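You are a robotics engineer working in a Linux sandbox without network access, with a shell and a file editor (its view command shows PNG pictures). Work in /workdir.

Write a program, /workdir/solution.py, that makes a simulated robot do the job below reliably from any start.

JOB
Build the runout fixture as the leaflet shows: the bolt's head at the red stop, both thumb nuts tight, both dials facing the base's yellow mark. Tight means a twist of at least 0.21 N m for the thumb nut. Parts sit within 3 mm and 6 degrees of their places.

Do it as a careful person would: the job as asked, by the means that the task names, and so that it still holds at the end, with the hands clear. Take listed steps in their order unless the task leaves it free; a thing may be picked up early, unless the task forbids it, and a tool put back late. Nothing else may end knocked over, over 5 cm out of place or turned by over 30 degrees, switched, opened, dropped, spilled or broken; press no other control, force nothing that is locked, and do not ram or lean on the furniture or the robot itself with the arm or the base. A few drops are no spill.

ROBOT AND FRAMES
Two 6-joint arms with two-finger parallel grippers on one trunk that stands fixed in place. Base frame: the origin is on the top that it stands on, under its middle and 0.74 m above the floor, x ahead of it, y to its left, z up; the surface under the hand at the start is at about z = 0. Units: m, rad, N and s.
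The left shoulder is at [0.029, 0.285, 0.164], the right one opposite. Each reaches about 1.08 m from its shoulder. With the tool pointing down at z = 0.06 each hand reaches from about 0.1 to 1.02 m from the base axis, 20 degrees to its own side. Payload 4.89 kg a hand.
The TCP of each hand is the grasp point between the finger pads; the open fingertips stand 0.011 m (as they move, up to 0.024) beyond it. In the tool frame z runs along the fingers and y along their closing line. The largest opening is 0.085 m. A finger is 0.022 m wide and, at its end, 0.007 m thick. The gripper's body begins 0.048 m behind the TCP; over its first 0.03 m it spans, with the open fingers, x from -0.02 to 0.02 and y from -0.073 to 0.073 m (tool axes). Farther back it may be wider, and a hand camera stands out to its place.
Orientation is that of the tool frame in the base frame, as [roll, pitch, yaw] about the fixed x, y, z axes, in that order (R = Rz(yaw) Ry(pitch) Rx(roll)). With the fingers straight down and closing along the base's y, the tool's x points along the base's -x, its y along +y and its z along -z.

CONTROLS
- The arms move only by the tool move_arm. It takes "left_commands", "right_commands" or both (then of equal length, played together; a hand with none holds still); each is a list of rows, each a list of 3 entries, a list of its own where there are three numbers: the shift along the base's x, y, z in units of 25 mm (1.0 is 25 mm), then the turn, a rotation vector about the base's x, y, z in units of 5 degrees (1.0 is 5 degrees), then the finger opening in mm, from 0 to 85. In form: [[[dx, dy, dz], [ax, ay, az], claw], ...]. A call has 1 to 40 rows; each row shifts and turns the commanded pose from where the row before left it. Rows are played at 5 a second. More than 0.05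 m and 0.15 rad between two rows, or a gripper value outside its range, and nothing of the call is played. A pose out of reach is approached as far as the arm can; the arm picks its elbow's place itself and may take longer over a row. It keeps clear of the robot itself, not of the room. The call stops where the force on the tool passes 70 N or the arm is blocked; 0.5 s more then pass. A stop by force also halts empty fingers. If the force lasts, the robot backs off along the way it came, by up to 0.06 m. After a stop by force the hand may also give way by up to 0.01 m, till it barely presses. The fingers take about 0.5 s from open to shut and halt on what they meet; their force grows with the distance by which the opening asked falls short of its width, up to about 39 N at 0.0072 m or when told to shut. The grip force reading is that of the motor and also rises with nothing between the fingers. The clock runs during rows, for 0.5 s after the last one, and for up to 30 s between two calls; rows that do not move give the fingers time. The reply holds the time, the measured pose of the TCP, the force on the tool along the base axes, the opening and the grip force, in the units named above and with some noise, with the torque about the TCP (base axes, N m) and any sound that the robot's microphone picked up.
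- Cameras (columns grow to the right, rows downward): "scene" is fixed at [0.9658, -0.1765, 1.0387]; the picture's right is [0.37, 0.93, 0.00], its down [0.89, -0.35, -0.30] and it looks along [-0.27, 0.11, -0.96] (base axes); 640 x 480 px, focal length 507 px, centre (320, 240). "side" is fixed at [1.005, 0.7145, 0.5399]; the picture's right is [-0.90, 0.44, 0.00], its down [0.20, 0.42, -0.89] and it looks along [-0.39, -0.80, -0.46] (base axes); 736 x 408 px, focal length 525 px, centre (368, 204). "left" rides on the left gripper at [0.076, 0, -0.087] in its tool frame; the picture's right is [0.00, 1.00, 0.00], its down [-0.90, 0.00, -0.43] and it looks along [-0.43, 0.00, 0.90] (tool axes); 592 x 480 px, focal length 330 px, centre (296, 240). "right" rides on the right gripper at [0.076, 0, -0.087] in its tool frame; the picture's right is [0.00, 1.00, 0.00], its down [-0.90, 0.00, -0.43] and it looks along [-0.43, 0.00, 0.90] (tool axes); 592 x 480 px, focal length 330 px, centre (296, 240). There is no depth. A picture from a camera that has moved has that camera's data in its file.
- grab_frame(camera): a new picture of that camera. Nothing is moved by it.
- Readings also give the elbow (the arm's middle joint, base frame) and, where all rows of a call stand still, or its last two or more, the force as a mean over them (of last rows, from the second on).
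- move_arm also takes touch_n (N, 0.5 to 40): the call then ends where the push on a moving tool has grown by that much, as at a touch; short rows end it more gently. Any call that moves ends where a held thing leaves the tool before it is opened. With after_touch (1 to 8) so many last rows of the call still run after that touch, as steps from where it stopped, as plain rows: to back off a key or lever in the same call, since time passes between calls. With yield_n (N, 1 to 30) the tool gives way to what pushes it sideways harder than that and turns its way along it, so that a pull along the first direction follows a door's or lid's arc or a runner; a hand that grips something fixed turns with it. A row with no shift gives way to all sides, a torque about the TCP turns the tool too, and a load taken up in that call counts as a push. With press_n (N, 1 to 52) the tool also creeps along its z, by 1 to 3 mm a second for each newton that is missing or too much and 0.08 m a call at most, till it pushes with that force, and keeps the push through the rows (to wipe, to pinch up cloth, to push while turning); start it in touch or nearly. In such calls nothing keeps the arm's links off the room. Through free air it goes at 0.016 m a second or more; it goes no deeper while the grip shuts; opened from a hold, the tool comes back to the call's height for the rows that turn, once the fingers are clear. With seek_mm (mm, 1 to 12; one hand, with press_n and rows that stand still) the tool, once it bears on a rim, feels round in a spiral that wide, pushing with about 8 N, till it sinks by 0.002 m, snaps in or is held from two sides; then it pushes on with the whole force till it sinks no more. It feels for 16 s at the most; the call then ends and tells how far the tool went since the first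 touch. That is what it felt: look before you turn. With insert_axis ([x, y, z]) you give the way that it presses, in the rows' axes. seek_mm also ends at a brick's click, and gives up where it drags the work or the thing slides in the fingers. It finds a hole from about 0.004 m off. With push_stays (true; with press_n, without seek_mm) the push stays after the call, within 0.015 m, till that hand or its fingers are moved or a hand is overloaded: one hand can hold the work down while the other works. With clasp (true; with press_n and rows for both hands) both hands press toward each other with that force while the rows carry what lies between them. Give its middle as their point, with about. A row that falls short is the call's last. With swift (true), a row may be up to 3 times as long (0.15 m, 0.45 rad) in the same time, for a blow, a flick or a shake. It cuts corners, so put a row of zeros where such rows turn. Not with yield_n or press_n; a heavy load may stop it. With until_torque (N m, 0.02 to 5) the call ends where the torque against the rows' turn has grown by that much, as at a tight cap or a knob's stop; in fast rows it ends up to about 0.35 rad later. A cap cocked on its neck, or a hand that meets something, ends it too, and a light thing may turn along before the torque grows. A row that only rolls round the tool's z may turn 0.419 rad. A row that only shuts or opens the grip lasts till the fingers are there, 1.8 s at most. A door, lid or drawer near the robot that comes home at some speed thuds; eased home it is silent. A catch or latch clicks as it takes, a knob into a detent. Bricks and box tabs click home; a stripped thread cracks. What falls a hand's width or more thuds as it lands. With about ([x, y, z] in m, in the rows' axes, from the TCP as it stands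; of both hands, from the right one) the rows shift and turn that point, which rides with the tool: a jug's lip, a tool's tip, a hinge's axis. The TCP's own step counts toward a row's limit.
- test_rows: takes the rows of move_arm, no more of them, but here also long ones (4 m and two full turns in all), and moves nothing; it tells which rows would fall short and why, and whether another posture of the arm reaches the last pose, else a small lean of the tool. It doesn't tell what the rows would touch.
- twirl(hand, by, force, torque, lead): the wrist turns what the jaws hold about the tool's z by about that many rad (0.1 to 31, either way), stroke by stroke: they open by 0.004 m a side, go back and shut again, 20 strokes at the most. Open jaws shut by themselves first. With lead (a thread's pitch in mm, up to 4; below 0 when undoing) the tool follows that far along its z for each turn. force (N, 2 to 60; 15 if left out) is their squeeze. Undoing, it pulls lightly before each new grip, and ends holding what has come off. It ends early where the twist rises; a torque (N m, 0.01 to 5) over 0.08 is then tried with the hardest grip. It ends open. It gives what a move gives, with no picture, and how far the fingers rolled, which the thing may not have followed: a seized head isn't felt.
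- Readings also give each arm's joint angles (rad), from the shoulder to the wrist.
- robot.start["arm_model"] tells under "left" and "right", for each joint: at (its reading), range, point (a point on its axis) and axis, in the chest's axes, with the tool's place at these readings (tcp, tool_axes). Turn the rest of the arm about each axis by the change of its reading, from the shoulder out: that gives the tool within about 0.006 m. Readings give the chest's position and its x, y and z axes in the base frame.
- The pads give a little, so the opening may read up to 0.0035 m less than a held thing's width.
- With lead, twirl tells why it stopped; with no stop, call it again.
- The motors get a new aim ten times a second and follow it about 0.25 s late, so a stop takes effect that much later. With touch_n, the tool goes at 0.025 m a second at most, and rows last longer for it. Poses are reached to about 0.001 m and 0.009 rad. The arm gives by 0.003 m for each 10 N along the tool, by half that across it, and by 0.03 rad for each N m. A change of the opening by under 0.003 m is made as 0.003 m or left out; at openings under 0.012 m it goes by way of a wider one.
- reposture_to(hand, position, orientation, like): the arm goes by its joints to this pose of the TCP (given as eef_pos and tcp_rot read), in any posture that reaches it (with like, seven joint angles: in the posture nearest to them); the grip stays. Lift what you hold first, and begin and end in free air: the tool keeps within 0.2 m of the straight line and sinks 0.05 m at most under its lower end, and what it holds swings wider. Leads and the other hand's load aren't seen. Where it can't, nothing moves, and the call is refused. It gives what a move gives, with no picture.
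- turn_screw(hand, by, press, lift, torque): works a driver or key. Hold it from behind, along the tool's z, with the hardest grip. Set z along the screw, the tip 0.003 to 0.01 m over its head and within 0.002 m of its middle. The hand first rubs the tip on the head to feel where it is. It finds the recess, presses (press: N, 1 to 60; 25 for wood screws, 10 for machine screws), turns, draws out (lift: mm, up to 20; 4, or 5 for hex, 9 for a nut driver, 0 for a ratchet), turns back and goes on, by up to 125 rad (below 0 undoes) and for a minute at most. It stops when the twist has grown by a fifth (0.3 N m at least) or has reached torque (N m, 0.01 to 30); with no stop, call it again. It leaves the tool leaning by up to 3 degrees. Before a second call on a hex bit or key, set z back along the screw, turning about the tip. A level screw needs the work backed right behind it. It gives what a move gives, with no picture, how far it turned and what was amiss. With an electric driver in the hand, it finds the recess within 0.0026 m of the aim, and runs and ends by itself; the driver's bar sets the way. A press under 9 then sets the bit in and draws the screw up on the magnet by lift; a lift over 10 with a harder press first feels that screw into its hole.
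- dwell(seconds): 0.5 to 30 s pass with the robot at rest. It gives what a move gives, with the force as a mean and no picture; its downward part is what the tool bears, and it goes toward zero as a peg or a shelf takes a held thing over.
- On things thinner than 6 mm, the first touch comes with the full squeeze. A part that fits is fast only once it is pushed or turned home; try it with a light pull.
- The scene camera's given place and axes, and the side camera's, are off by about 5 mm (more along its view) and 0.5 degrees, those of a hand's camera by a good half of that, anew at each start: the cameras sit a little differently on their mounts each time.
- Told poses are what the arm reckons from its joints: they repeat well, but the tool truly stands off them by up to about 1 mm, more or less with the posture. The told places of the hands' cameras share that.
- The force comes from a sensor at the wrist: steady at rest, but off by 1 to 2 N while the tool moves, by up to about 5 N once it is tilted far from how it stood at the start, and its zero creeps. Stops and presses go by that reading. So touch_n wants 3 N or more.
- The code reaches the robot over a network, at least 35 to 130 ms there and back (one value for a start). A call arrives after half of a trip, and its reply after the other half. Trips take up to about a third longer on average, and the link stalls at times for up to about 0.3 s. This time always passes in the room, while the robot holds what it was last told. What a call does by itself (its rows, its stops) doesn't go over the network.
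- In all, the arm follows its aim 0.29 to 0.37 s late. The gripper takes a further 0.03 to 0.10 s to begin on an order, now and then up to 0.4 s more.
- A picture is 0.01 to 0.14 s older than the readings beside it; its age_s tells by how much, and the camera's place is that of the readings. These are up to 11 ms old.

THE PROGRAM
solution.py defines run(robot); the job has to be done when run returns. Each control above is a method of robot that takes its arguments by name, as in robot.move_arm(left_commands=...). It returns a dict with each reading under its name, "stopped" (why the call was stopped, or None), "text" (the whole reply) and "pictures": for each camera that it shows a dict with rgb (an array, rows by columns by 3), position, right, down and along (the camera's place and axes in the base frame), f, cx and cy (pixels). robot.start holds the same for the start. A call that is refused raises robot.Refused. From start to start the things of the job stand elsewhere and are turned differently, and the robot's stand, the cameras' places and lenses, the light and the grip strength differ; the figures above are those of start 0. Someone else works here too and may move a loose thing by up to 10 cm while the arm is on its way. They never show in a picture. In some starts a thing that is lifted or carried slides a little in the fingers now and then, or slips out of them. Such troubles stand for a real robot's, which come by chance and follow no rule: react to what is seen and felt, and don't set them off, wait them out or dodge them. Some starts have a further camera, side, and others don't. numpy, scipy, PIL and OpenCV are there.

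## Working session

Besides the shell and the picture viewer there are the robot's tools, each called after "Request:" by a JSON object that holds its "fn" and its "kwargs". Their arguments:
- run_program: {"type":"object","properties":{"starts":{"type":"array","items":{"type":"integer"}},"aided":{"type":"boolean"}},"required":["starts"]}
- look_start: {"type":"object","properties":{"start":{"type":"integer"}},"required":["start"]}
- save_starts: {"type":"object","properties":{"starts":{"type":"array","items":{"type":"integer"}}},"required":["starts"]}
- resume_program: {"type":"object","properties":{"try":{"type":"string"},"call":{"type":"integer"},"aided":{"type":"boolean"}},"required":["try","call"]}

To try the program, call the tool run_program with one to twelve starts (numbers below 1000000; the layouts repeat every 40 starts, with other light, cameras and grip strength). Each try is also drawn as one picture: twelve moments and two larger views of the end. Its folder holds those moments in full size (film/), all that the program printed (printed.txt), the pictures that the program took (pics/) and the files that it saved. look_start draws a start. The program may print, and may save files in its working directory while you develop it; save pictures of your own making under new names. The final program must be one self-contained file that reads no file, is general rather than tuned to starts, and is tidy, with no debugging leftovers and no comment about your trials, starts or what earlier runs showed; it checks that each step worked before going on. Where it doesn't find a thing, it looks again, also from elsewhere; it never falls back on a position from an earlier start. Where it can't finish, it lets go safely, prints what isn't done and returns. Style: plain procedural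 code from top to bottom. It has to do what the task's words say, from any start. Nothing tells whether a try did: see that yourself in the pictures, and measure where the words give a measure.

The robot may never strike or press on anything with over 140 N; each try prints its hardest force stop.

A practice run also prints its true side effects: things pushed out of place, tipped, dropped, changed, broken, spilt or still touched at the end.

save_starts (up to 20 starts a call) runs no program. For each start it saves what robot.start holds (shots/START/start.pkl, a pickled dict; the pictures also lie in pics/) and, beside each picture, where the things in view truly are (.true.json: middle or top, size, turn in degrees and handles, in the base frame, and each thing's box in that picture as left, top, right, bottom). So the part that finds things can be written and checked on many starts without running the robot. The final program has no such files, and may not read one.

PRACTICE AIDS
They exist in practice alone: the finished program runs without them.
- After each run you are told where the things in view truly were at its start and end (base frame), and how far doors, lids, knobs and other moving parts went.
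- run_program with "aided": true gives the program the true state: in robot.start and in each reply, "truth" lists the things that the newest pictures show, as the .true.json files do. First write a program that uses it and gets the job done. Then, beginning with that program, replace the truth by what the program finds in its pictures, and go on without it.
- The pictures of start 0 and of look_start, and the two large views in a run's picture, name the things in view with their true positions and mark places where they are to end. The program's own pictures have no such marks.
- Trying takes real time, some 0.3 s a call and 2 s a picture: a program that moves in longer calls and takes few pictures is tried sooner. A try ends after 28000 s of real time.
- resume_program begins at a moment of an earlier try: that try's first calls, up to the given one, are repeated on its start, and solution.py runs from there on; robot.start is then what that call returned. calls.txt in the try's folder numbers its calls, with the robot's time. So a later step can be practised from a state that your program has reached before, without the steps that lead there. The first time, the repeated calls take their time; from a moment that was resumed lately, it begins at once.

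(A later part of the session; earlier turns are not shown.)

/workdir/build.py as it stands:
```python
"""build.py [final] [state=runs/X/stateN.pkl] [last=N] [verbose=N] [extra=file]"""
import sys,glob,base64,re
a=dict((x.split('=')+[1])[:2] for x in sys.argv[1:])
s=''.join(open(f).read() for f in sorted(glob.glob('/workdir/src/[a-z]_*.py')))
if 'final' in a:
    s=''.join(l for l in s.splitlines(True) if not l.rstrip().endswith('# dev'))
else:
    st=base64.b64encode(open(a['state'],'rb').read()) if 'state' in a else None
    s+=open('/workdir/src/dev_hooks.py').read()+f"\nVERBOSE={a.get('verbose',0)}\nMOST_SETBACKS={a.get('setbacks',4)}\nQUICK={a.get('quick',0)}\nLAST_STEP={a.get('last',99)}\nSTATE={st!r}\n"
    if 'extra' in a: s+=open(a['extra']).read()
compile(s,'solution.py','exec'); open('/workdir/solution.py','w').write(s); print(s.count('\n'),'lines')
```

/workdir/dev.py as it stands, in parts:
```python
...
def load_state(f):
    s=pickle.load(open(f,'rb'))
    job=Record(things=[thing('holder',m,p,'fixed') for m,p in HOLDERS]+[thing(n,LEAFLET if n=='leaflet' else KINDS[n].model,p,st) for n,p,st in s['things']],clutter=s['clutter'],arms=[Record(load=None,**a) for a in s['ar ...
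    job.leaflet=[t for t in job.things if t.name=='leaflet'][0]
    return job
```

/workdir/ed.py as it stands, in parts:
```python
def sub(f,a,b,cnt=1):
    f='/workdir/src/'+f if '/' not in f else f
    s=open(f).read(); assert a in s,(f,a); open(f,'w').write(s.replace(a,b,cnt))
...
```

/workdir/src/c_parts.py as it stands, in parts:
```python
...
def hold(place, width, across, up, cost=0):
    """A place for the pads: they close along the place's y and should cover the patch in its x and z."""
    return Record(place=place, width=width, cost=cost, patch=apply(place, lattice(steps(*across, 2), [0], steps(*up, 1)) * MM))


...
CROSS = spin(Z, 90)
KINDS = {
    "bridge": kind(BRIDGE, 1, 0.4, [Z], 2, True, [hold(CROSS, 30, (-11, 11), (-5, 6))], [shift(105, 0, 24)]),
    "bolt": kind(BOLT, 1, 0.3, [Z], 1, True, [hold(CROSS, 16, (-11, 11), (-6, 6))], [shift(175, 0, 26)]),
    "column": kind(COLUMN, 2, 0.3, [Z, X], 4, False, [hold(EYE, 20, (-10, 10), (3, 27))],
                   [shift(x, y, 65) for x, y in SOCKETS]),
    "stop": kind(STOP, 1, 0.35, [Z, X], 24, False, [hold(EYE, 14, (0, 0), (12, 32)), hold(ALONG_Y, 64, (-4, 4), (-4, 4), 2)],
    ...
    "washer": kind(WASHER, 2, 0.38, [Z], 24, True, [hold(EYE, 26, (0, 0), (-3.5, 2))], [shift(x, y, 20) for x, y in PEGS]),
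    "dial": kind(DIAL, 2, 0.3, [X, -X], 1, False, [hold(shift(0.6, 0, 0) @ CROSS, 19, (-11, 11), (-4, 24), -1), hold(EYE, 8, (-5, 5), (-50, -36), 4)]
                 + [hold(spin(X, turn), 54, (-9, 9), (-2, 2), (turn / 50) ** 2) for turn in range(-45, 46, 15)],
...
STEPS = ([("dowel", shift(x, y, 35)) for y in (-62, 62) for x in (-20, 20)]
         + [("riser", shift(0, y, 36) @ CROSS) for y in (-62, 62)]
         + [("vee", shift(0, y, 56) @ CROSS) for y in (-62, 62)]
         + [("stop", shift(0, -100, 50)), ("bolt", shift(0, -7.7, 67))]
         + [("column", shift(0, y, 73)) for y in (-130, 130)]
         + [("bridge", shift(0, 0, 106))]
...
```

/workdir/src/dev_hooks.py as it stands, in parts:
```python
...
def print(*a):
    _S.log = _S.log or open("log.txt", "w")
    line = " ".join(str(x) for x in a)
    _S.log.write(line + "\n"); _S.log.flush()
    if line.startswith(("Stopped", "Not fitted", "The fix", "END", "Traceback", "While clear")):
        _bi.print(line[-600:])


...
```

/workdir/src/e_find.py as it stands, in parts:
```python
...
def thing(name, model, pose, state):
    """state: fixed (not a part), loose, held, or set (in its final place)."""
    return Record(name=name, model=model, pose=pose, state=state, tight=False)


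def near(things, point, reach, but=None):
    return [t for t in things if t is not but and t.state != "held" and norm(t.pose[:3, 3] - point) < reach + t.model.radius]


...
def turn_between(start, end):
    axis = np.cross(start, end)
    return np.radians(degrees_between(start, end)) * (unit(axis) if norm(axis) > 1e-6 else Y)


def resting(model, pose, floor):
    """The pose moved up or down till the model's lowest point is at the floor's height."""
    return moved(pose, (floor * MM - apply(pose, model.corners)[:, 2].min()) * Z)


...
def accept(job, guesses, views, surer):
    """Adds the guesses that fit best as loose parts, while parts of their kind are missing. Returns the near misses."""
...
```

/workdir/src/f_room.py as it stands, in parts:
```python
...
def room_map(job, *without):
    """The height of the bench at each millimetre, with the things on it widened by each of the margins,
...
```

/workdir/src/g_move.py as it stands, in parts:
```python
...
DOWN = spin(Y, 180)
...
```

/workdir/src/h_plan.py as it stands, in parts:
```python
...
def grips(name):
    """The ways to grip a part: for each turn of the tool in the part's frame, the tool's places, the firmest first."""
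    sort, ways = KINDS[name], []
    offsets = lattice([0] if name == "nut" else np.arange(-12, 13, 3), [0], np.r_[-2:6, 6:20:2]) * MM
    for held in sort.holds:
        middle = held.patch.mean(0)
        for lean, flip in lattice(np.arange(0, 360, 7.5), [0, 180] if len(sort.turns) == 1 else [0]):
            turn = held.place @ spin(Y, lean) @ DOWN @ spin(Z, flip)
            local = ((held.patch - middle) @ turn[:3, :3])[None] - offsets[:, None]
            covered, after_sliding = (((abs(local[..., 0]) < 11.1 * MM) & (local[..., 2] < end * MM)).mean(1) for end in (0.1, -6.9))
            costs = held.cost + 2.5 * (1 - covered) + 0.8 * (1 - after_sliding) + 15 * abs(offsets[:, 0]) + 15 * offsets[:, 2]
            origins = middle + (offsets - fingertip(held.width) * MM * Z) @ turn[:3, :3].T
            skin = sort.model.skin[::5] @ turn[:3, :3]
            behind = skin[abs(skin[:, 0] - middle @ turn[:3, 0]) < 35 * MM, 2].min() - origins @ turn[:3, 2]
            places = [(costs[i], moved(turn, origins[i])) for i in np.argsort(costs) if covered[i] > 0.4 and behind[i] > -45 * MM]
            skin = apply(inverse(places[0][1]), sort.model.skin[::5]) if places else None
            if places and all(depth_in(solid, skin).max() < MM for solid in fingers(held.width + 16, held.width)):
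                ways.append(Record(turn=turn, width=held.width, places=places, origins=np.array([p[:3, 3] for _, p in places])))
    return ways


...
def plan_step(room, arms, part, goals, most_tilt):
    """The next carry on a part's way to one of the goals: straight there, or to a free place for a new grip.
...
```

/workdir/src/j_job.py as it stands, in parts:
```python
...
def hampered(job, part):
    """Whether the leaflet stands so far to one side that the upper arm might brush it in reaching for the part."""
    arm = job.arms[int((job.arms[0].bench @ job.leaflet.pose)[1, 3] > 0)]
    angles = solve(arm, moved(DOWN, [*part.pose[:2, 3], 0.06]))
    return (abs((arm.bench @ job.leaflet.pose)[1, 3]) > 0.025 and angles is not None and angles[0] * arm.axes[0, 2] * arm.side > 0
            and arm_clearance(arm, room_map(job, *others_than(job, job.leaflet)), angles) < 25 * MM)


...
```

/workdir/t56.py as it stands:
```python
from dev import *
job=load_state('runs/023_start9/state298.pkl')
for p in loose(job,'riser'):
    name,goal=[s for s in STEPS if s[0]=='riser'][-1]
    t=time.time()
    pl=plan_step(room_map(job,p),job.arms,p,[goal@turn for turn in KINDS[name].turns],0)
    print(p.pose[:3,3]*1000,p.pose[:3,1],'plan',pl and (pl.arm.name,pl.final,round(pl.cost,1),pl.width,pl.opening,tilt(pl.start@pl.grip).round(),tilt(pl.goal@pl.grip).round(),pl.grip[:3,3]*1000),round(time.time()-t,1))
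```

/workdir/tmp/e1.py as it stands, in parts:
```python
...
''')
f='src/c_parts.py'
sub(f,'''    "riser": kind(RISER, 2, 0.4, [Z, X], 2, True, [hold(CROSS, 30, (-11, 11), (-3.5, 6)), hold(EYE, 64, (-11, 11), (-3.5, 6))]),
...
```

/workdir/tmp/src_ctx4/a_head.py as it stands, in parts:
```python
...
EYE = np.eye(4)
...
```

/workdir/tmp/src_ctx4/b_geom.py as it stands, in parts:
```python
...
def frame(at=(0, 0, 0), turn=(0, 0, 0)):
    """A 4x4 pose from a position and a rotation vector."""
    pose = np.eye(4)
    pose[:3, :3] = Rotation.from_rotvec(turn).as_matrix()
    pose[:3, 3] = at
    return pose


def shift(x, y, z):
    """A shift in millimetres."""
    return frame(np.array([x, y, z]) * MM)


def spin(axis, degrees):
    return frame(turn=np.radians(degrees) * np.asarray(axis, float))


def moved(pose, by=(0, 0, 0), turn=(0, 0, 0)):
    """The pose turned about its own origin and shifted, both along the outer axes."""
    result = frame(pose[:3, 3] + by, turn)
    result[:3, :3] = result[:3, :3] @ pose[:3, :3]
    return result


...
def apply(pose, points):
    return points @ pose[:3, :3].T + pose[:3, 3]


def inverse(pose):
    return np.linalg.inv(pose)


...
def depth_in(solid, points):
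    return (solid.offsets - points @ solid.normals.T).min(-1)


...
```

```bash
cd /workdir && cat > tmp/e2.py <<'E'
from ed import *
f='src/h_plan.py'
sub(f,'''            turn = held.place @ spin(Y, lean) @ DOWN @ spin(Z, flip)
''','''            turn = moved(held.place, -held.place[:3, 3]) @ spin(Y, lean) @ DOWN @ spin(Z, flip)
''')
sub('src/c_parts.py','hold(shift(0.6, 0, 0) @ CROSS, 19','hold(shift(0.9, 0, 0) @ CROSS, 19')
E
PYTHONPATH=. python tmp/e2.py; python t56.py
cat > t57.py <<'E'
# Monte Carlo: can a part lying at a random place among the holders be gripped?
from dev import *
job=load_state(sys.argv[1]); N=int(sys.argv[2])
base=[t for t in job.things if t.state=='fixed']
rng=np.random.default_rng(1)
H=[t for t in base if t.name=='holder'][1:]
for name in sys.argv[3:]:
    sort=KINDS[name]; n=0; bad=[]; costs=[]; t0=time.time()
    while n<N:
        h=H[rng.integers(1,len(H))]
        at=h.pose[:3,3]*1000+rng.normal(size=3)*[1,1,0]*(sort.model.radius*1000*.7+12); at[2]=0
        rest=sort.rests[rng.integers(len(sort.rests))] if rng.random()<.5 else sort.rests[0]
        p=resting(sort.model,shift(*at)@spin(Z,rng.uniform(0,360))@frame(turn=turn_between(rest,Z)),10)
        if not(-60<at[0]<200 and abs(at[1])<345): continue
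        pts=apply(p,sort.model.skin[::3])
        if any(depth_in(s,apply(inverse(t.pose),pts)).max()>-0.0003 for t in near(H,p[:3,3],sort.model.radius) for s in t.model.solids): continue
        n+=1
        part=thing(name,sort.model,p,'loose'); job.things=base+[part]
        goal=[s for s in STEPS if s[0]==name][-1][1]
        if name=='dial':
            pl=plan_step(room_map(job,part),job.arms,part,[post@turn for post in sort.homes for turn in (EYE,spin(Z,180))],60)
        else: pl=plan_step(room_map(job,part),job.arms,part,[goal@turn for turn in sort.turns],0)
        if pl is None: bad.append((at.round()[:2].tolist(),np.round(p[2,:3]).tolist(),round(np.degrees(np.arctan2(p[1,1],p[0,1]))),hampered(job,part)))
        else: costs.append(pl.cost)
    print(name,'none',len(bad),'of',N,'cost pct',np.percentile(costs,[50,90,100]),round(time.time()-t0),bad,flush=True)
E
timeout 560 python t57.py runs/023_start9/state298.pkl 40 riser vee nut dowel dial; cat tmp/o52.txt
```

```text
[  39.2 -216.6   16. ] [-0.9  0.4  0. ] plan ('right', True, np.float64(4.3), 30, 44, np.float64(0.0), np.float64(0.0), array([-0., 21., 20.])) 0.5
riser none 1 of 40 cost pct [0.9 7.1 7.3] 23 [([83.0, 30.0], [1.0, 0.0, 0.0], -23, np.False_)]
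vee none 1 of 40 cost pct [ 1.   8.9 12. ] 30 [([89.0, -147.0], [1.0, 0.0, 0.0], 7, np.False_)]
nut none 0 of 40 cost pct [ 0.8 10.7 14.2] 30 []
dowel none 0 of 40 cost pct [ 0.4  7.7 11.1] 27 []
dial none 0 of 40 cost pct [3.6 5.1 8.2] 217 []
023_start10 85 missing []
  new column [ 98.  196.5  65. ] [0. 0. 1.] 70.8 0.4148675091924151
  new dial [-29.4 286.5  36.1] [ 0.1 -1.  -0.3] 215.8 0.3824577839552067
  plan ('left', True, np.float64(3.0), 54, np.float64(45.0), np.float64(47.0))
  plan ('left', False, np.float64(10.0), 54, np.float64(62.0), np.float64(38.0))
```

```bash
cd /workdir
python build.py quick=1 setbacks=8
```

```text
1910 lines
```

Request:
{"fn": "run_program", "kwargs": {"starts": [10,9,13,15,16,17,18,20,22,23,25,26], "aided": true}}

```text
start 10: the program ran to its end; ended at 1067 s after 617 calls; force stops 0; side effects: none; picture: runs/025_start10/film.png
truly, at the start (base frame, m): dowel pin middle [0.367, -0.306, 0.027], turned -31.0 degrees; dowel pin middle [0.559, -0.493, 0.017], turned -41.0 degrees; dowel pin middle [0.5, -0.278, 0.027], turned 63.0 degrees; dowel pin middle [0.425, -0.373, 0.027], turned 121.0 degrees; riser block middle [0.218, -0.387, 0.006], turned 158.0 degrees; vee block middle [0.476, -0.525, 0.014], turned -86.0 degrees; riser block middle [0.485, -0.362, 0.016], turned 90.0 degrees; vee block middle [0.631, -0.339, 0.024], turned 161.0 degrees; end stop middle [0.39, -0.362, 0.042], turned 90.0 degrees; long test bolt middle [0.601, -0.1, 0.026], turned -180.0 degrees; gauge bridge middle [0.53, -0.1, 0.024], turned 90.0 degrees; square column middle [0.595, 0.097, 0.065], turned 90.0 degrees; thick washer middle [0.595, 0.165, 0.02], turned 90.0 degrees; square column middle [0.525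, 0.097, 0.065], turned 90.0 degrees; thick washer middle [0.525, 0.165, 0.02], turned 90.0 degrees; dial gauge middle [0.617, 0.261, 0.02], turned -83.0 degrees
truly, at the end (base frame, m): dowel pin middle [0.405, -0.162, 0.035], turned -31.0 degrees; dowel pin middle [0.445, -0.038, 0.035], turned -41.0 degrees; dowel pin middle [0.445, -0.162, 0.035], turned 58.0 degrees; dowel pin middle [0.405, -0.037, 0.035], turned 118.0 degrees; riser block middle [0.425, -0.037, 0.036], turned 90.0 degrees; vee block middle [0.426, -0.037, 0.056], turned -90.0 degrees; riser block middle [0.425, -0.162, 0.036], turned 90.0 degrees; vee block middle [0.425, -0.161, 0.056], turned 90.0 degrees; end stop middle [0.425, -0.2, 0.05], turned 97.0 degrees; long test bolt middle [0.425, -0.107, 0.067], turned 180.0 degrees; gauge bridge middle [0.425, -0.099, 0.106], turned 90.0 degrees; square column middle [0.425, 0.03, 0.073], turned 88.0 degrees; thick washer middle [0.425, 0.031, 0.114], turned 94.0 degrees; square column middle [0.425, -0.23, 0.073], turned 178.0 degrees; thick washer middle [0.426, -0.229, 0.114], turned 79.0 degrees; dial gauge middle [0.426, -0.066, 0.127], turned 90.0 degrees
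The fixture is built.
END call 617 t1066 cpu155 setbacks 1 mem 591 cores 2

start 9: the program ran to its end; ended at 1999 s after 1098 calls; force stops 0; side effects: none; picture: runs/025_start9/film.png
truly, at the start (base frame, m): dowel pin middle [0.662, -0.148, 0.017], turned 17.0 degrees; dowel pin middle [0.304, -0.21, 0.017], turned 164.0 degrees; dowel pin middle [0.503, -0.065, 0.027], turned 158.0 degrees; dowel pin middle [0.42, -0.095, 0.027], turned 90.0 degrees; riser block middle [0.49, -0.313, 0.006], turned -129.0 degrees; vee block middle [0.639, -0.04, 0.024], turned -58.0 degrees; riser block middle [0.47, -0.166, 0.016], turned 31.0 degrees; vee block middle [0.575, -0.197, 0.024], turned -159.0 degrees; end stop middle [0.39, -0.162, 0.042], turned 90.0 degrees; long test bolt middle [0.6, 0.1, 0.026], turned -180.0 degrees; gauge bridge middle [0.53, 0.1, 0.024], turned 90.0 degrees; square column middle [0.595, 0.297, 0.065], turned 90.0 degrees; thick washer middle [0.595, 0.365, 0.02], turned 90.0 degrees; square column middle [0.525, 0.297, 0.065], turned 90.0 degrees; thick washer middle [0.526, 0.365, 0.02], turned 100.0 degrees; dial gauge middle [0.481, 0.38, 0.02], turned 130.0 degrees
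truly, at the end (base frame, m): dowel pin middle [0.445, 0.161, 0.035], turned 17.0 degrees; dowel pin middle [0.405, 0.161, 0.035], turned 172.0 degrees; dowel pin middle [0.445, 0.037, 0.035], turned 156.0 degrees; dowel pin middle [0.405, 0.037, 0.035], turned 91.0 degrees; riser block middle [0.425, 0.161, 0.036], turned -90.0 degrees; vee block middle [0.425, 0.037, 0.056], turned -90.0 degrees; riser block middle [0.425, 0.037, 0.036], turned 90.0 degrees; vee block middle [0.425, 0.161, 0.056], turned -90.0 degrees; end stop middle [0.425, -0.002, 0.05], turned 84.0 degrees; long test bolt middle [0.425, 0.092, 0.067], turned -180.0 degrees; gauge bridge middle [0.425, 0.1, 0.106], turned 90.0 degrees; square column middle [0.425, 0.229, 0.073], turned 88.0 degrees; thick washer middle [0.425, -0.03, 0.114], turned 80.0 degrees; square column middle [0.425, -0.031, 0.073], turned 179.0 degrees; thick washer middle [0.425, 0.23, 0.114], turned 106.0 degrees; dial gauge middle [0.394, 0.318, 0.082], turned -96.0 degrees
Stopped: dev: too many setbacks.
Not fitted: dial.
END call 1098 t1999 cpu896 setbacks 9 mem 583 cores 2

start 13: the program ran to its end; ended at 1119 s after 682 calls; force stops 0; side effects: none; picture: runs/025_start13/film.png
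truly, at the start (base frame, m): dowel pin middle [0.567, -0.305, 0.027], turned -123.0 degrees; dowel pin middle [0.727, -0.333, 0.017], turned 162.0 degrees; dowel pin middle [0.524, -0.228, 0.027], turned -168.0 degrees; dowel pin middle [0.47, -0.245, 0.027], turned 90.0 degrees; riser block middle [0.672, -0.364, 0.016], turned -137.0 degrees; vee block middle [0.511, -0.436, 0.014], turned -85.0 degrees; riser block middle [0.513, -0.3, 0.016], turned 46.0 degrees; vee block middle [0.657, -0.453, 0.014], turned -150.0 degrees; end stop middle [0.44, -0.312, 0.042], turned 90.0 degrees; long test bolt middle [0.651, -0.05, 0.026], turned -180.0 degrees; gauge bridge middle [0.58, -0.05, 0.024], turned 90.0 degrees; square column middle [0.645, 0.147, 0.065], turned 90.0 degrees; thick washer middle [0.645, 0.215, 0.02], turned 90.0 degrees; square column middle [0.575, 0.147, 0.065], turned 90.0 degrees; thick washer middle [0.575, 0.215, 0.02], turned 90.0 degrees; dial gauge middle [0.506, 0.213, 0.02], turned 71.0 degrees
truly, at the end (base frame, m): dowel pin middle [0.455, 0.012, 0.035], turned -20.0 degrees; dowel pin middle [0.495, 0.013, 0.035], turned 169.0 degrees; dowel pin middle [0.496, -0.112, 0.035], turned 174.0 degrees; dowel pin middle [0.456, -0.112, 0.036], turned 101.0 degrees; riser block middle [0.475, 0.013, 0.036], turned -90.0 degrees; vee block middle [0.476, -0.113, 0.056], turned -89.0 degrees; riser block middle [0.476, -0.112, 0.036], turned 91.0 degrees; vee block middle [0.475, 0.013, 0.056], turned -90.0 degrees; end stop middle [0.475, -0.15, 0.05], turned 23.0 degrees; long test bolt middle [0.476, -0.057, 0.067], turned -180.0 degrees; gauge bridge middle [0.475, -0.05, 0.106], turned 90.0 degrees; square column middle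 [0.475, 0.08, 0.073], turned 88.0 degrees; thick washer middle [0.475, 0.08, 0.114], turned 82.0 degrees; square column middle [0.475, -0.18, 0.073], turned -2.0 degrees; thick washer middle [0.474, -0.18, 0.114], turned 82.0 degrees; dial gauge middle [0.476, -0.017, 0.127], turned 90.0 degrees
The fixture is built.
END call 682 t1119 cpu190 setbacks 2 mem 530 cores 2

start 15: the program ran to its end; ended at 1133 s after 630 calls; force stops 0; side effects: none; picture: runs/025_start15/film.png
truly, at the start (base frame, m): dowel pin middle [0.663, -0.1, 0.017], turned -102.0 degrees; dowel pin middle [0.532, -0.324, 0.017], turned -68.0 degrees; dowel pin middle [0.48, -0.095, 0.027], turned 90.0 degrees; dowel pin middle [0.471, -0.124, 0.027], turned 142.0 degrees; riser block middle [0.608, -0.316, 0.006], turned -143.0 degrees; vee block middle [0.306, -0.176, 0.014], turned 46.0 degrees; riser block middle [0.485, -0.162, 0.016], turned 90.0 degrees; vee block middle [0.632, -0.184, 0.024], turned -29.0 degrees; end stop middle [0.39, -0.162, 0.042], turned 90.0 degrees; long test bolt middle [0.6, 0.1, 0.026], turned 180.0 degrees; gauge bridge middle [0.53, 0.1, 0.024], turned 90.0 degrees; square column middle [0.595, 0.297, 0.065], turned 90.0 degrees; thick washer middle [0.595, 0.365, 0.02], turned 90.0 degrees; square column middle [0.525, 0.297, 0.065], turned 90.0 degrees; thick washer middle [0.525, 0.365, 0.02], turned 90.0 degrees; dial gauge middle [0.47, 0.415, 0.02], turned -59.0 degrees
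truly, at the end (base frame, m): dowel pin middle [0.405, 0.162, 0.035], turned -104.0 degrees; dowel pin middle [0.445, 0.162, 0.035], turned -62.0 degrees; dowel pin middle [0.405, 0.038, 0.035], turned 86.0 degrees; riser block middle [0.425, 0.162, 0.036], turned -90.0 degrees; vee block middle [0.425, 0.038, 0.056], turned 90.0 degrees; riser block middle [0.425, 0.038, 0.036], turned 90.0 degrees; vee block middle [0.425, 0.162, 0.056], turned -90.0 degrees; end stop middle [0.425, 0.0, 0.05], turned 81.0 degrees; long test bolt middle [0.425, 0.093, 0.067], turned -180.0 degrees; gauge bridge middle [0.425, 0.101, 0.106], turned 90.0 degrees; square column middle [0.425, 0.23, 0.073], turned 88.0 degrees; thick washer middle [0.425, 0.229, 0.114], turned 100.0 degrees; square column middle [0.425, -0.03, 0.073], turned 179.0 degrees; thick washer middle [0.426, -0.029, 0.114], turned 79.0 degrees; dial gauge middle [0.425, 0.134, 0.127], turned 90.0 degrees; dial gauge middle [0.426, 0.068, 0.127], turned 90.0 degrees
The fixture is built.
END call 630 t1133 cpu197 setbacks 0 mem 575 cores 2

start 16: the program did not end by itself; ended at 112 s after 79 calls; force stops 0; side effects: none; picture: runs/025_start16/film.png
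truly, at the start (base frame, m): dowel pin middle [0.382, -0.401, 0.027], turned 42.0 degrees; dowel pin middle [0.489, -0.482, 0.017], turned 7.0 degrees; dowel pin middle [0.49, -0.233, 0.027], turned -74.0 degrees; dowel pin middle [0.435, -0.327, 0.027], turned 89.0 degrees; riser block middle [0.613, -0.237, 0.016], turned -84.0 degrees; vee block middle [0.557, -0.484, 0.02], turned 139.0 degrees; riser block middle [0.485, -0.362, 0.016], turned 90.0 degrees; vee block middle [0.436, -0.474, 0.021], turned -159.0 degrees; end stop middle [0.39, -0.362, 0.042], turned 90.0 degrees; long test bolt middle [0.6, -0.1, 0.026], turned 180.0 degrees; gauge bridge middle [0.53, -0.1, 0.024], turned 90.0 degrees; square column middle [0.595, 0.097, 0.065], turned 90.0 degrees; thick washer middle [0.595, 0.165, 0.02], turned 90.0 degrees; square column middle [0.525, 0.097, 0.065], turned 90.0 degrees; thick washer middle [0.525, 0.165, 0.02], turned 90.0 degrees; dial gauge middle [0.384, 0.344, 0.011], turned 148.0 degrees
truly, at the end (base frame, m): dowel pin middle [0.382, -0.401, 0.027], turned 42.0 degrees; dowel pin middle [0.489, -0.482, 0.017], turned 7.0 degrees; dowel pin middle [0.49, -0.233, 0.027], turned -74.0 degrees; dowel pin middle [0.435, -0.327, 0.027], turned 89.0 degrees; riser block middle [0.613, -0.237, 0.016], turned -84.0 degrees; vee block middle [0.557, -0.484, 0.02], turned 139.0 degrees; riser block middle [0.485, -0.362, 0.016], turned 90.0 degrees; vee block middle [0.436, -0.474, 0.021], turned -159.0 degrees; end stop middle [0.39, -0.362, 0.042], turned 90.0 degrees; long test bolt middle [0.6, -0.1, 0.026], turned 180.0 degrees; gauge bridge middle [0.53, -0.1, 0.024], turned 90.0 degrees; square column middle [0.595, 0.097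, 0.065], turned 90.0 degrees; thick washer middle [0.595, 0.165, 0.02], turned 90.0 degrees; square column middle [0.525, 0.097, 0.065], turned 90.0 degrees; thick washer middle [0.525, 0.165, 0.02], turned 90.0 degrees; dial gauge middle [0.384, 0.344, 0.011], turned 148.0 degrees

start 17: the program ran to its end; ended at 963 s after 589 calls; force stops 0; side effects: none; picture: runs/025_start17/film.png
truly, at the start (base frame, m): dowel pin middle [0.622, -0.273, 0.027], turned 124.0 degrees; dowel pin middle [0.524, -0.365, 0.017], turned -97.0 degrees; dowel pin middle [0.548, -0.167, 0.027], turned 109.0 degrees; dowel pin middle [0.444, -0.138, 0.027], turned 48.0 degrees; riser block middle [0.706, -0.022, 0.012], turned -22.0 degrees; vee block middle [0.442, -0.291, 0.024], turned -100.0 degrees; riser block middle [0.535, -0.212, 0.016], turned 90.0 degrees; vee block middle [0.721, -0.197, 0.015], turned 5.0 degrees; end stop middle [0.44, -0.212, 0.042], turned 90.0 degrees; long test bolt middle [0.65, 0.05, 0.026], turned 180.0 degrees; gauge bridge middle [0.58, 0.05, 0.024], turned 90.0 degrees; square column middle [0.645, 0.247, 0.065], turned 90.0 degrees; thick washer middle [0.645, 0.315, 0.02], turned 90.0 degrees; square column middle [0.575, 0.247, 0.065], turned 90.0 degrees; thick washer middle [0.575, 0.315, 0.02], turned 90.0 degrees; dial gauge middle [0.404, 0.324, 0.02], turned -41.0 degrees
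truly, at the end (base frame, m): dowel pin middle [0.455, 0.112, 0.035], turned 123.0 degrees; dowel pin middle [0.495, 0.112, 0.035], turned -97.0 degrees; dowel pin middle [0.495, -0.012, 0.035], turned 108.0 degrees; dowel pin middle [0.455, -0.012, 0.035], turned 52.0 degrees; riser block middle [0.475, 0.112, 0.036], turned -90.0 degrees; vee block middle [0.475, -0.012, 0.056], turned -90.0 degrees; riser block middle [0.475, -0.012, 0.036], turned 90.0 degrees; vee block middle [0.475, 0.112, 0.056], turned -90.0 degrees; end stop middle [0.475, -0.05, 0.05], turned 94.0 degrees; long test bolt middle [0.475, 0.042, 0.067], turned 180.0 degrees; gauge bridge middle [0.475, 0.05, 0.106], turned 90.0 degrees; square column middle [0.475, 0.18, 0.073], turned 89.0 degrees; thick washer middle [0.476, 0.18, 0.114], turned 90.0 degrees; square column middle [0.475, -0.08, 0.073], turned -2.0 degrees; thick washer middle [0.476, -0.08, 0.114], turned 92.0 degrees; dial gauge middle [0.476, 0.017, 0.127], turned 90.0 degrees
The fixture is built.
END call 589 t963 cpu145 setbacks 0 mem 544 cores 2

start 18: the program ran to its end; ended at 1070 s after 632 calls; force stops 0; side effects: none; picture: runs/025_start18/film.png
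truly, at the start (base frame, m): dowel pin middle [0.446, -0.328, 0.006], turned 4.0 degrees; dowel pin middle [0.707, -0.337, 0.017], turned 142.0 degrees; dowel pin middle [0.53, -0.145, 0.027], turned 90.0 degrees; dowel pin middle [0.44, -0.168, 0.027], turned -24.0 degrees; riser block middle [0.692, -0.2, 0.016], turned 28.0 degrees; vee block middle [0.535, -0.315, 0.023], turned -124.0 degrees; riser block middle [0.54, -0.194, 0.016], turned -53.0 degrees; vee block middle [0.371, -0.246, 0.014], turned 19.0 degrees; end stop middle [0.44, -0.212, 0.042], turned 90.0 degrees; long test bolt middle [0.65, 0.05, 0.026], turned 180.0 degrees; gauge bridge middle [0.58, 0.05, 0.024], turned 90.0 degrees; square column middle [0.645, 0.247, 0.065], turned 90.0 degrees; thick washer middle [0.645, 0.315, 0.02], turned 90.0 degrees; square column middle [0.575, 0.247, 0.065], turned 90.0 degrees; thick washer middle [0.575, 0.315, 0.02], turned 90.0 degrees; dial gauge middle [0.645, 0.485, 0.01], turned 174.0 degrees
truly, at the end (base frame, m): dowel pin middle [0.455, 0.112, 0.035], turned 142.0 degrees; dowel pin middle [0.455, -0.012, 0.035], turned 84.0 degrees; dowel pin middle [0.495, -0.012, 0.035], turned -18.0 degrees; riser block middle [0.475, 0.112, 0.036], turned 90.0 degrees; vee block middle [0.475, 0.113, 0.056], turned -90.0 degrees; riser block middle [0.475, -0.011, 0.036], turned -90.0 degrees; vee block middle [0.475, -0.012, 0.056], turned 90.0 degrees; end stop middle [0.475, -0.051, 0.05], turned 83.0 degrees; long test bolt middle [0.475, 0.042, 0.067], turned 180.0 degrees; gauge bridge middle [0.476, 0.05, 0.106], turned 90.0 degrees; square column middle [0.475, 0.18, 0.073], turned 88.0 degrees; thick washer middle [0.476, 0.181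, 0.114], turned 81.0 degrees; square column middle [0.475, -0.08, 0.073], turned 0.0 degrees; thick washer middle [0.475, -0.08, 0.114], turned 77.0 degrees; dial gauge middle [0.477, 0.083, 0.127], turned 90.0 degrees; dial gauge middle [0.476, 0.017, 0.127], turned 90.0 degrees
The fixture is built.
END call 632 t1070 cpu175 setbacks 1 mem 590 cores 2

start 20: the program ran to its end; ended at 1033 s after 622 calls; force stops 0; side effects: none; picture: runs/025_start20/film.png
truly, at the start (base frame, m): dowel pin middle [0.481, -0.202, 0.027], turned 19.0 degrees; dowel pin middle [0.657, -0.095, 0.006], turned 90.0 degrees; dowel pin middle [0.525, -0.068, 0.027], turned -20.0 degrees; dowel pin middle [0.424, -0.166, 0.027], turned 19.0 degrees; riser block middle [0.571, -0.302, 0.006], turned -57.0 degrees; vee block middle [0.584, -0.194, 0.024], turned 136.0 degrees; riser block middle [0.485, -0.162, 0.016], turned 90.0 degrees; vee block middle [0.443, -0.285, 0.014], turned 71.0 degrees; end stop middle [0.39, -0.162, 0.042], turned 90.0 degrees; long test bolt middle [0.6, 0.1, 0.026], turned 180.0 degrees; gauge bridge middle [0.53, 0.1, 0.024], turned 90.0 degrees; square column middle [0.595, 0.297, 0.065], turned 90.0 degrees; thick washer middle [0.595, 0.365, 0.02], turned 90.0 degrees; square column middle [0.525, 0.297, 0.065], turned 90.0 degrees; thick washer middle [0.525, 0.365, 0.02], turned 90.0 degrees; dial gauge middle [0.659, 0.22, 0.014], turned -125.0 degrees
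truly, at the end (base frame, m): dowel pin middle [0.405, 0.162, 0.035], turned 18.0 degrees; dowel pin middle [0.445, 0.162, 0.035], turned 121.0 degrees; dowel pin middle [0.405, 0.038, 0.035], turned -15.0 degrees; dowel pin middle [0.445, 0.038, 0.035], turned 19.0 degrees; riser block middle [0.425, 0.162, 0.036], turned -89.0 degrees; vee block middle [0.426, 0.038, 0.056], turned 90.0 degrees; riser block middle [0.426, 0.038, 0.036], turned 91.0 degrees; vee block middle [0.425, 0.163, 0.056], turned 90.0 degrees; end stop middle [0.425, 0.0, 0.05], turned 82.0 degrees; long test bolt middle [0.425, 0.092, 0.067], turned -180.0 degrees; gauge bridge middle [0.425, 0.1, 0.106], turned 90.0 degrees; square column middle [0.425, 0.23, 0.073], turned 90.0 degrees; thick washer middle [0.425, 0.23, 0.114], turned 127.0 degrees; square column middle [0.425, -0.03, 0.073], turned -2.0 degrees; thick washer middle [0.426, -0.03, 0.114], turned 93.0 degrees; dial gauge middle [0.425, 0.067, 0.127], turned 90.0 degrees
The fixture is built.
END call 622 t1033 cpu258 setbacks 0 mem 540 cores 2

start 22: the program ran to its end; ended at 1181 s after 661 calls; force stops 0; side effects: none; picture: runs/025_start22/film.png
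truly, at the start (base frame, m): dowel pin middle [0.453, -0.412, 0.027], turned 90.0 degrees; dowel pin middle [0.422, -0.468, 0.017], turned -30.0 degrees; dowel pin middle [0.503, -0.314, 0.027], turned -106.0 degrees; dowel pin middle [0.413, -0.315, 0.027], turned 180.0 degrees; riser block middle [0.602, -0.25, 0.016], turned -82.0 degrees; vee block middle [0.472, -0.528, 0.014], turned 46.0 degrees; riser block middle [0.485, -0.362, 0.016], turned 90.0 degrees; vee block middle [0.667, -0.388, 0.019], turned -152.0 degrees; end stop middle [0.39, -0.362, 0.042], turned 90.0 degrees; long test bolt middle [0.601, -0.1, 0.026], turned -180.0 degrees; gauge bridge middle [0.53, -0.1, 0.024], turned 90.0 degrees; square column middle [0.595, 0.097, 0.065], turned 90.0 degrees; thick washer middle [0.595, 0.165, 0.02], turned 90.0 degrees; square column middle [0.525, 0.097, 0.065], turned 90.0 degrees; thick washer middle [0.525, 0.165, 0.02], turned 90.0 degrees; dial gauge middle [0.462, 0.223, 0.02], turned -8.0 degrees
truly, at the end (base frame, m): dowel pin middle [0.405, -0.038, 0.035], turned 97.0 degrees; dowel pin middle [0.445, -0.162, 0.035], turned -100.0 degrees; dowel pin middle [0.405, -0.162, 0.035], turned 175.0 degrees; riser block middle [0.425, -0.162, 0.036], turned -89.0 degrees; vee block middle [0.425, -0.162, 0.056], turned 90.0 degrees; riser block middle [0.425, -0.038, 0.036], turned 90.0 degrees; vee block middle [0.425, -0.038, 0.056], turned -90.0 degrees; end stop middle [0.425, -0.2, 0.05], turned 84.0 degrees; long test bolt middle [0.425, -0.107, 0.067], turned 180.0 degrees; gauge bridge middle [0.425, -0.1, 0.106], turned 90.0 degrees; square column middle [0.425, 0.03, 0.073], turned 88.0 degrees; thick washer middle [0.426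, 0.03, 0.114], turned 90.0 degrees; square column middle [0.425, -0.23, 0.073], turned 0.0 degrees; thick washer middle [0.425, -0.23, 0.114], turned 99.0 degrees; dial gauge middle [0.426, -0.067, 0.127], turned 90.0 degrees; dial gauge middle [0.426, -0.133, 0.127], turned 90.0 degrees
The fixture is built.
END call 661 t1181 cpu280 setbacks 2 mem 544 cores 2

start 23: the program ran to its end; ended at 1010 s after 589 calls; force stops 0; side effects: none; picture: runs/025_start23/film.png
truly, at the start (base frame, m): dowel pin middle [0.681, -0.089, 0.017], turned -177.0 degrees; dowel pin middle [0.674, 0.02, 0.017], turned 128.0 degrees; dowel pin middle [0.489, -0.076, 0.027], turned -30.0 degrees; dowel pin middle [0.419, -0.144, 0.027], turned 107.0 degrees; riser block middle [0.368, -0.233, 0.016], turned -173.0 degrees; vee block middle [0.576, -0.303, 0.014], turned 151.0 degrees; riser block middle [0.485, -0.162, 0.016], turned 90.0 degrees; vee block middle [0.503, -0.294, 0.014], turned -175.0 degrees; end stop middle [0.39, -0.162, 0.042], turned 90.0 degrees; long test bolt middle [0.6, 0.1, 0.026], turned 180.0 degrees; gauge bridge middle [0.53, 0.1, 0.024], turned 90.0 degrees; square column middle [0.595, 0.297, 0.065], turned 90.0 degrees; thick washer middle [0.595, 0.365, 0.02], turned 90.0 degrees; square column middle [0.525, 0.297, 0.065], turned 90.0 degrees; thick washer middle [0.525, 0.365, 0.02], turned 90.0 degrees; dial gauge middle [0.465, 0.516, 0.01], turned 175.0 degrees
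truly, at the end (base frame, m): dowel pin middle [0.445, 0.162, 0.035], turned -171.0 degrees; dowel pin middle [0.405, 0.162, 0.035], turned 124.0 degrees; dowel pin middle [0.404, 0.038, 0.035], turned -24.0 degrees; dowel pin middle [0.444, 0.038, 0.035], turned 111.0 degrees; riser block middle [0.425, 0.162, 0.036], turned -91.0 degrees; vee block middle [0.425, 0.162, 0.056], turned 90.0 degrees; riser block middle [0.424, 0.038, 0.036], turned 91.0 degrees; vee block middle [0.424, 0.038, 0.056], turned -90.0 degrees; end stop middle [0.424, 0.0, 0.05], turned 16.0 degrees; long test bolt middle [0.424, 0.092, 0.067], turned -180.0 degrees; gauge bridge middle [0.426, 0.099, 0.106], turned 90.0 degrees; square column middle [0.425, 0.23, 0.073], turned 88.0 degrees; thick washer middle [0.426, 0.23, 0.114], turned 95.0 degrees; square column middle [0.425, -0.03, 0.073], turned -2.0 degrees; thick washer middle [0.425, -0.03, 0.114], turned 96.0 degrees; dial gauge middle [0.426, 0.067, 0.127], turned 90.0 degrees
The fixture is built.
END call 589 t1010 cpu139 setbacks 0 mem 560 cores 2

start 25: the program ran to its end; ended at 993 s after 582 calls; force stops 0; side effects: none; picture: runs/025_start25/film.png
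truly, at the start (base frame, m): dowel pin middle [0.699, -0.02, 0.017], turned -23.0 degrees; dowel pin middle [0.421, -0.237, 0.027], turned -52.0 degrees; dowel pin middle [0.556, -0.224, 0.027], turned -64.0 degrees; dowel pin middle [0.499, -0.275, 0.027], turned -127.0 degrees; riser block middle [0.402, -0.306, 0.016], turned 2.0 degrees; vee block middle [0.587, -0.399, 0.024], turned 173.0 degrees; riser block middle [0.535, -0.312, 0.016], turned 90.0 degrees; vee block middle [0.509, -0.469, 0.014], turned -2.0 degrees; end stop middle [0.44, -0.312, 0.042], turned 90.0 degrees; long test bolt middle [0.65, -0.05, 0.026], turned 180.0 degrees; gauge bridge middle [0.58, -0.05, 0.024], turned 90.0 degrees; square column middle [0.645, 0.147, 0.065], turned 90.0 degrees; thick washer middle [0.645, 0.215, 0.02], turned 90.0 degrees; square column middle [0.575, 0.147, 0.065], turned 90.0 degrees; thick washer middle [0.575, 0.215, 0.02], turned 90.0 degrees; dial gauge middle [0.408, 0.309, 0.02], turned -112.0 degrees
truly, at the end (base frame, m): dowel pin middle [0.455, 0.012, 0.035], turned -25.0 degrees; dowel pin middle [0.455, -0.112, 0.035], turned -54.0 degrees; dowel pin middle [0.495, -0.112, 0.035], turned -69.0 degrees; dowel pin middle [0.495, 0.012, 0.035], turned -128.0 degrees; riser block middle [0.475, -0.112, 0.036], turned 90.0 degrees; vee block middle [0.475, -0.112, 0.056], turned 90.0 degrees; riser block middle [0.475, 0.012, 0.036], turned 91.0 degrees; vee block middle [0.475, 0.012, 0.056], turned 90.0 degrees; end stop middle [0.475, -0.15, 0.05], turned 18.0 degrees; long test bolt middle [0.475, -0.058, 0.067], turned -180.0 degrees; gauge bridge middle [0.475, -0.05, 0.106], turned 90.0 degrees; square column middle [0.475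, 0.08, 0.073], turned 88.0 degrees; thick washer middle [0.475, 0.08, 0.114], turned 92.0 degrees; square column middle [0.475, -0.18, 0.073], turned -2.0 degrees; thick washer middle [0.475, -0.18, 0.114], turned 96.0 degrees; dial gauge middle [0.476, -0.016, 0.127], turned 90.0 degrees
The fixture is built.
END call 582 t993 cpu166 setbacks 0 mem 540 cores 2

start 26: the program ran to its end; ended at 932 s after 588 calls; force stops 0; side effects: none; picture: runs/025_start26/film.png
truly, at the start (base frame, m): dowel pin middle [0.477, -0.264, 0.027], turned -126.0 degrees; dowel pin middle [0.716, -0.272, 0.017], turned -62.0 degrees; dowel pin middle [0.53, -0.145, 0.027], turned 90.0 degrees; dowel pin middle [0.47, -0.145, 0.027], turned 90.0 degrees; riser block middle [0.636, -0.091, 0.016], turned 156.0 degrees; vee block middle [0.71, -0.034, 0.02], turned 30.0 degrees; riser block middle [0.492, -0.184, 0.016], turned 89.0 degrees; vee block middle [0.625, -0.301, 0.024], turned -117.0 degrees; end stop middle [0.44, -0.212, 0.042], turned 90.0 degrees; long test bolt middle [0.65, 0.05, 0.026], turned 180.0 degrees; gauge bridge middle [0.58, 0.05, 0.024], turned 90.0 degrees; square column middle [0.645, 0.247, 0.065], turned 90.0 degrees; thick washer middle [0.645, 0.315, 0.02], turned 90.0 degrees; square column middle [0.575, 0.247, 0.065], turned 90.0 degrees; thick washer middle [0.575, 0.315, 0.02], turned 90.0 degrees; dial gauge middle [0.408, 0.3, 0.02], turned -13.0 degrees
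truly, at the end (base frame, m): dowel pin middle [0.455, 0.112, 0.035], turned -133.0 degrees; dowel pin middle [0.495, 0.112, 0.035], turned -60.0 degrees; dowel pin middle [0.495, -0.012, 0.035], turned 92.0 degrees; dowel pin middle [0.455, -0.012, 0.035], turned 94.0 degrees; riser block middle [0.475, 0.112, 0.036], turned 90.0 degrees; vee block middle [0.475, -0.012, 0.056], turned 90.0 degrees; riser block middle [0.475, -0.012, 0.036], turned 90.0 degrees; vee block middle [0.475, 0.112, 0.056], turned -90.0 degrees; end stop middle [0.475, -0.05, 0.05], turned 87.0 degrees; long test bolt middle [0.475, 0.042, 0.067], turned 180.0 degrees; gauge bridge middle [0.475, 0.05, 0.106], turned 90.0 degrees; square column middle [0.475, 0.18, 0.073], turned 88.0 degrees; thick washer middle [0.475, 0.18, 0.114], turned 82.0 degrees; square column middle [0.475, -0.08, 0.073], turned 178.0 degrees; thick washer middle [0.475, -0.08, 0.114], turned 91.0 degrees; dial gauge middle [0.475, 0.017, 0.127], turned 90.0 degrees
The fixture is built.
END call 588 t932 cpu180 setbacks 0 mem 576 cores 2
```

```bash
cd /workdir; for d in runs/025_*; do echo $d $(stat -c %y $d/solution.py | cut -c12-19) $(ls -tr $d/state*.pkl | head -1 | xargs stat -c %y | cut -c12-19) $(stat -c %y $d/log.txt | cut -c12-19) $(tail -1 $d/log.txt); done; cat runs/025_start16/printed.txt; cut -c1-200 runs/025_start16/log.txt; tail -3 runs/025_start16/calls.txt | cut -c1-300; grep -n "Trying\|Stopped\|While" runs/025_*/log.txt | cut -c1-200
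```

```text
runs/025_start10 23:39:20 23:47:15 00:22:40 END call 617 t1066 cpu155 setbacks 1 mem 591 cores 2
runs/025_start13 23:39:06 23:46:40 00:25:39 END call 682 t1119 cpu190 setbacks 2 mem 530 cores 2
runs/025_start15 23:39:21 23:47:06 00:25:01 END call 630 t1133 cpu197 setbacks 0 mem 575 cores 2
runs/025_start16 23:39:22 23:42:57 calibrated left [ 0.4 -0.1 0. ] [ 1.3 -0.8 3.9 1. 6. -1.5] 0.6990562876626728
runs/025_start17 23:39:37 23:47:33 00:19:17 END call 589 t963 cpu145 setbacks 0 mem 544 cores 2
runs/025_start18 23:39:06 23:48:01 00:28:31 END call 632 t1070 cpu175 setbacks 1 mem 590 cores 2
runs/025_start20 23:39:35 23:49:00 00:23:28 END call 622 t1033 cpu258 setbacks 0 mem 540 cores 2
runs/025_start22 23:39:18 23:47:27 00:27:05 END call 661 t1181 cpu280 setbacks 2 mem 544 cores 2
runs/025_start23 23:39:06 23:45:14 00:20:53 END call 589 t1010 cpu139 setbacks 0 mem 560 cores 2
runs/025_start25 23:39:35 23:46:52 00:21:25 END call 582 t993 cpu166 setbacks 0 mem 540 cores 2
runs/025_start26 23:39:06 23:46:26 00:20:00 END call 588 t932 cpu180 setbacks 0 mem 576 cores 2
runs/025_start9 23:39:36 23:47:35 00:55:37 END call 1098 t1999 cpu896 setbacks 9 mem 583 cores 2
  #6 t10 located leaflet at[-98.4 -50.4   0. ] d[-98.4 -50.4   0. ] r[0.  0.  3.6] s0.56
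calibrated right [ 0.4 -0.1 -0. ] [-3.4  1.2 -0.8  4.8  3.9 -0.7] 0.7864053560641237
calibrated left [ 0.4 -0.1  0. ] [ 1.3 -0.8  3.9  1.   6.  -1.5] 0.6990562876626728
77 109.3 s grab_frame
78 112.1 s move_arm
79 112.1 s grab_frame
runs/025_start10/log.txt:102:Trying again: the riser has been moved.
runs/025_start13/log.txt:62:Trying again: the dowel slipped out of the fingers.
runs/025_start13/log.txt:127:Trying again: the dowel leaves no room for the fingers.
runs/025_start18/log.txt:160:Trying again: the vee slipped out of the fingers.
runs/025_start22/log.txt:28:Trying again: the dial was missed: the fingers shut to 50 mm.
runs/025_start22/log.txt:36:Trying again: the dial was missed: the fingers shut to 50 mm.
runs/025_start9/log.txt:231:Trying again: the column has turned in the fingers.
runs/025_start9/log.txt:237:Trying again: the column is not where it was.
runs/025_start9/log.txt:248:Trying again: the dial slipped out of the fingers.
runs/025_start9/log.txt:259:Trying again: the left arm did not get there (it fell short).
runs/025_start9/log.txt:263:Trying again: the left arm did not get there (it fell short).
runs/025_start9/log.txt:310:Trying again: the column does not go into its place.
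runs/025_start9/log.txt:315:Trying again: the column is not where it was.
runs/025_start9/log.txt:322:Trying again: the dial is not where it was.
runs/025_start9/log.txt:433:Trying again: the left arm did not get there (it fell short).
runs/025_start9/log.txt:435:Stopped: dev: too many setbacks.ls: cannot access 'runs/025_start16/state*.pkl': No such file or directory
stat: missing operand
Try 'stat --help' for more information.
```

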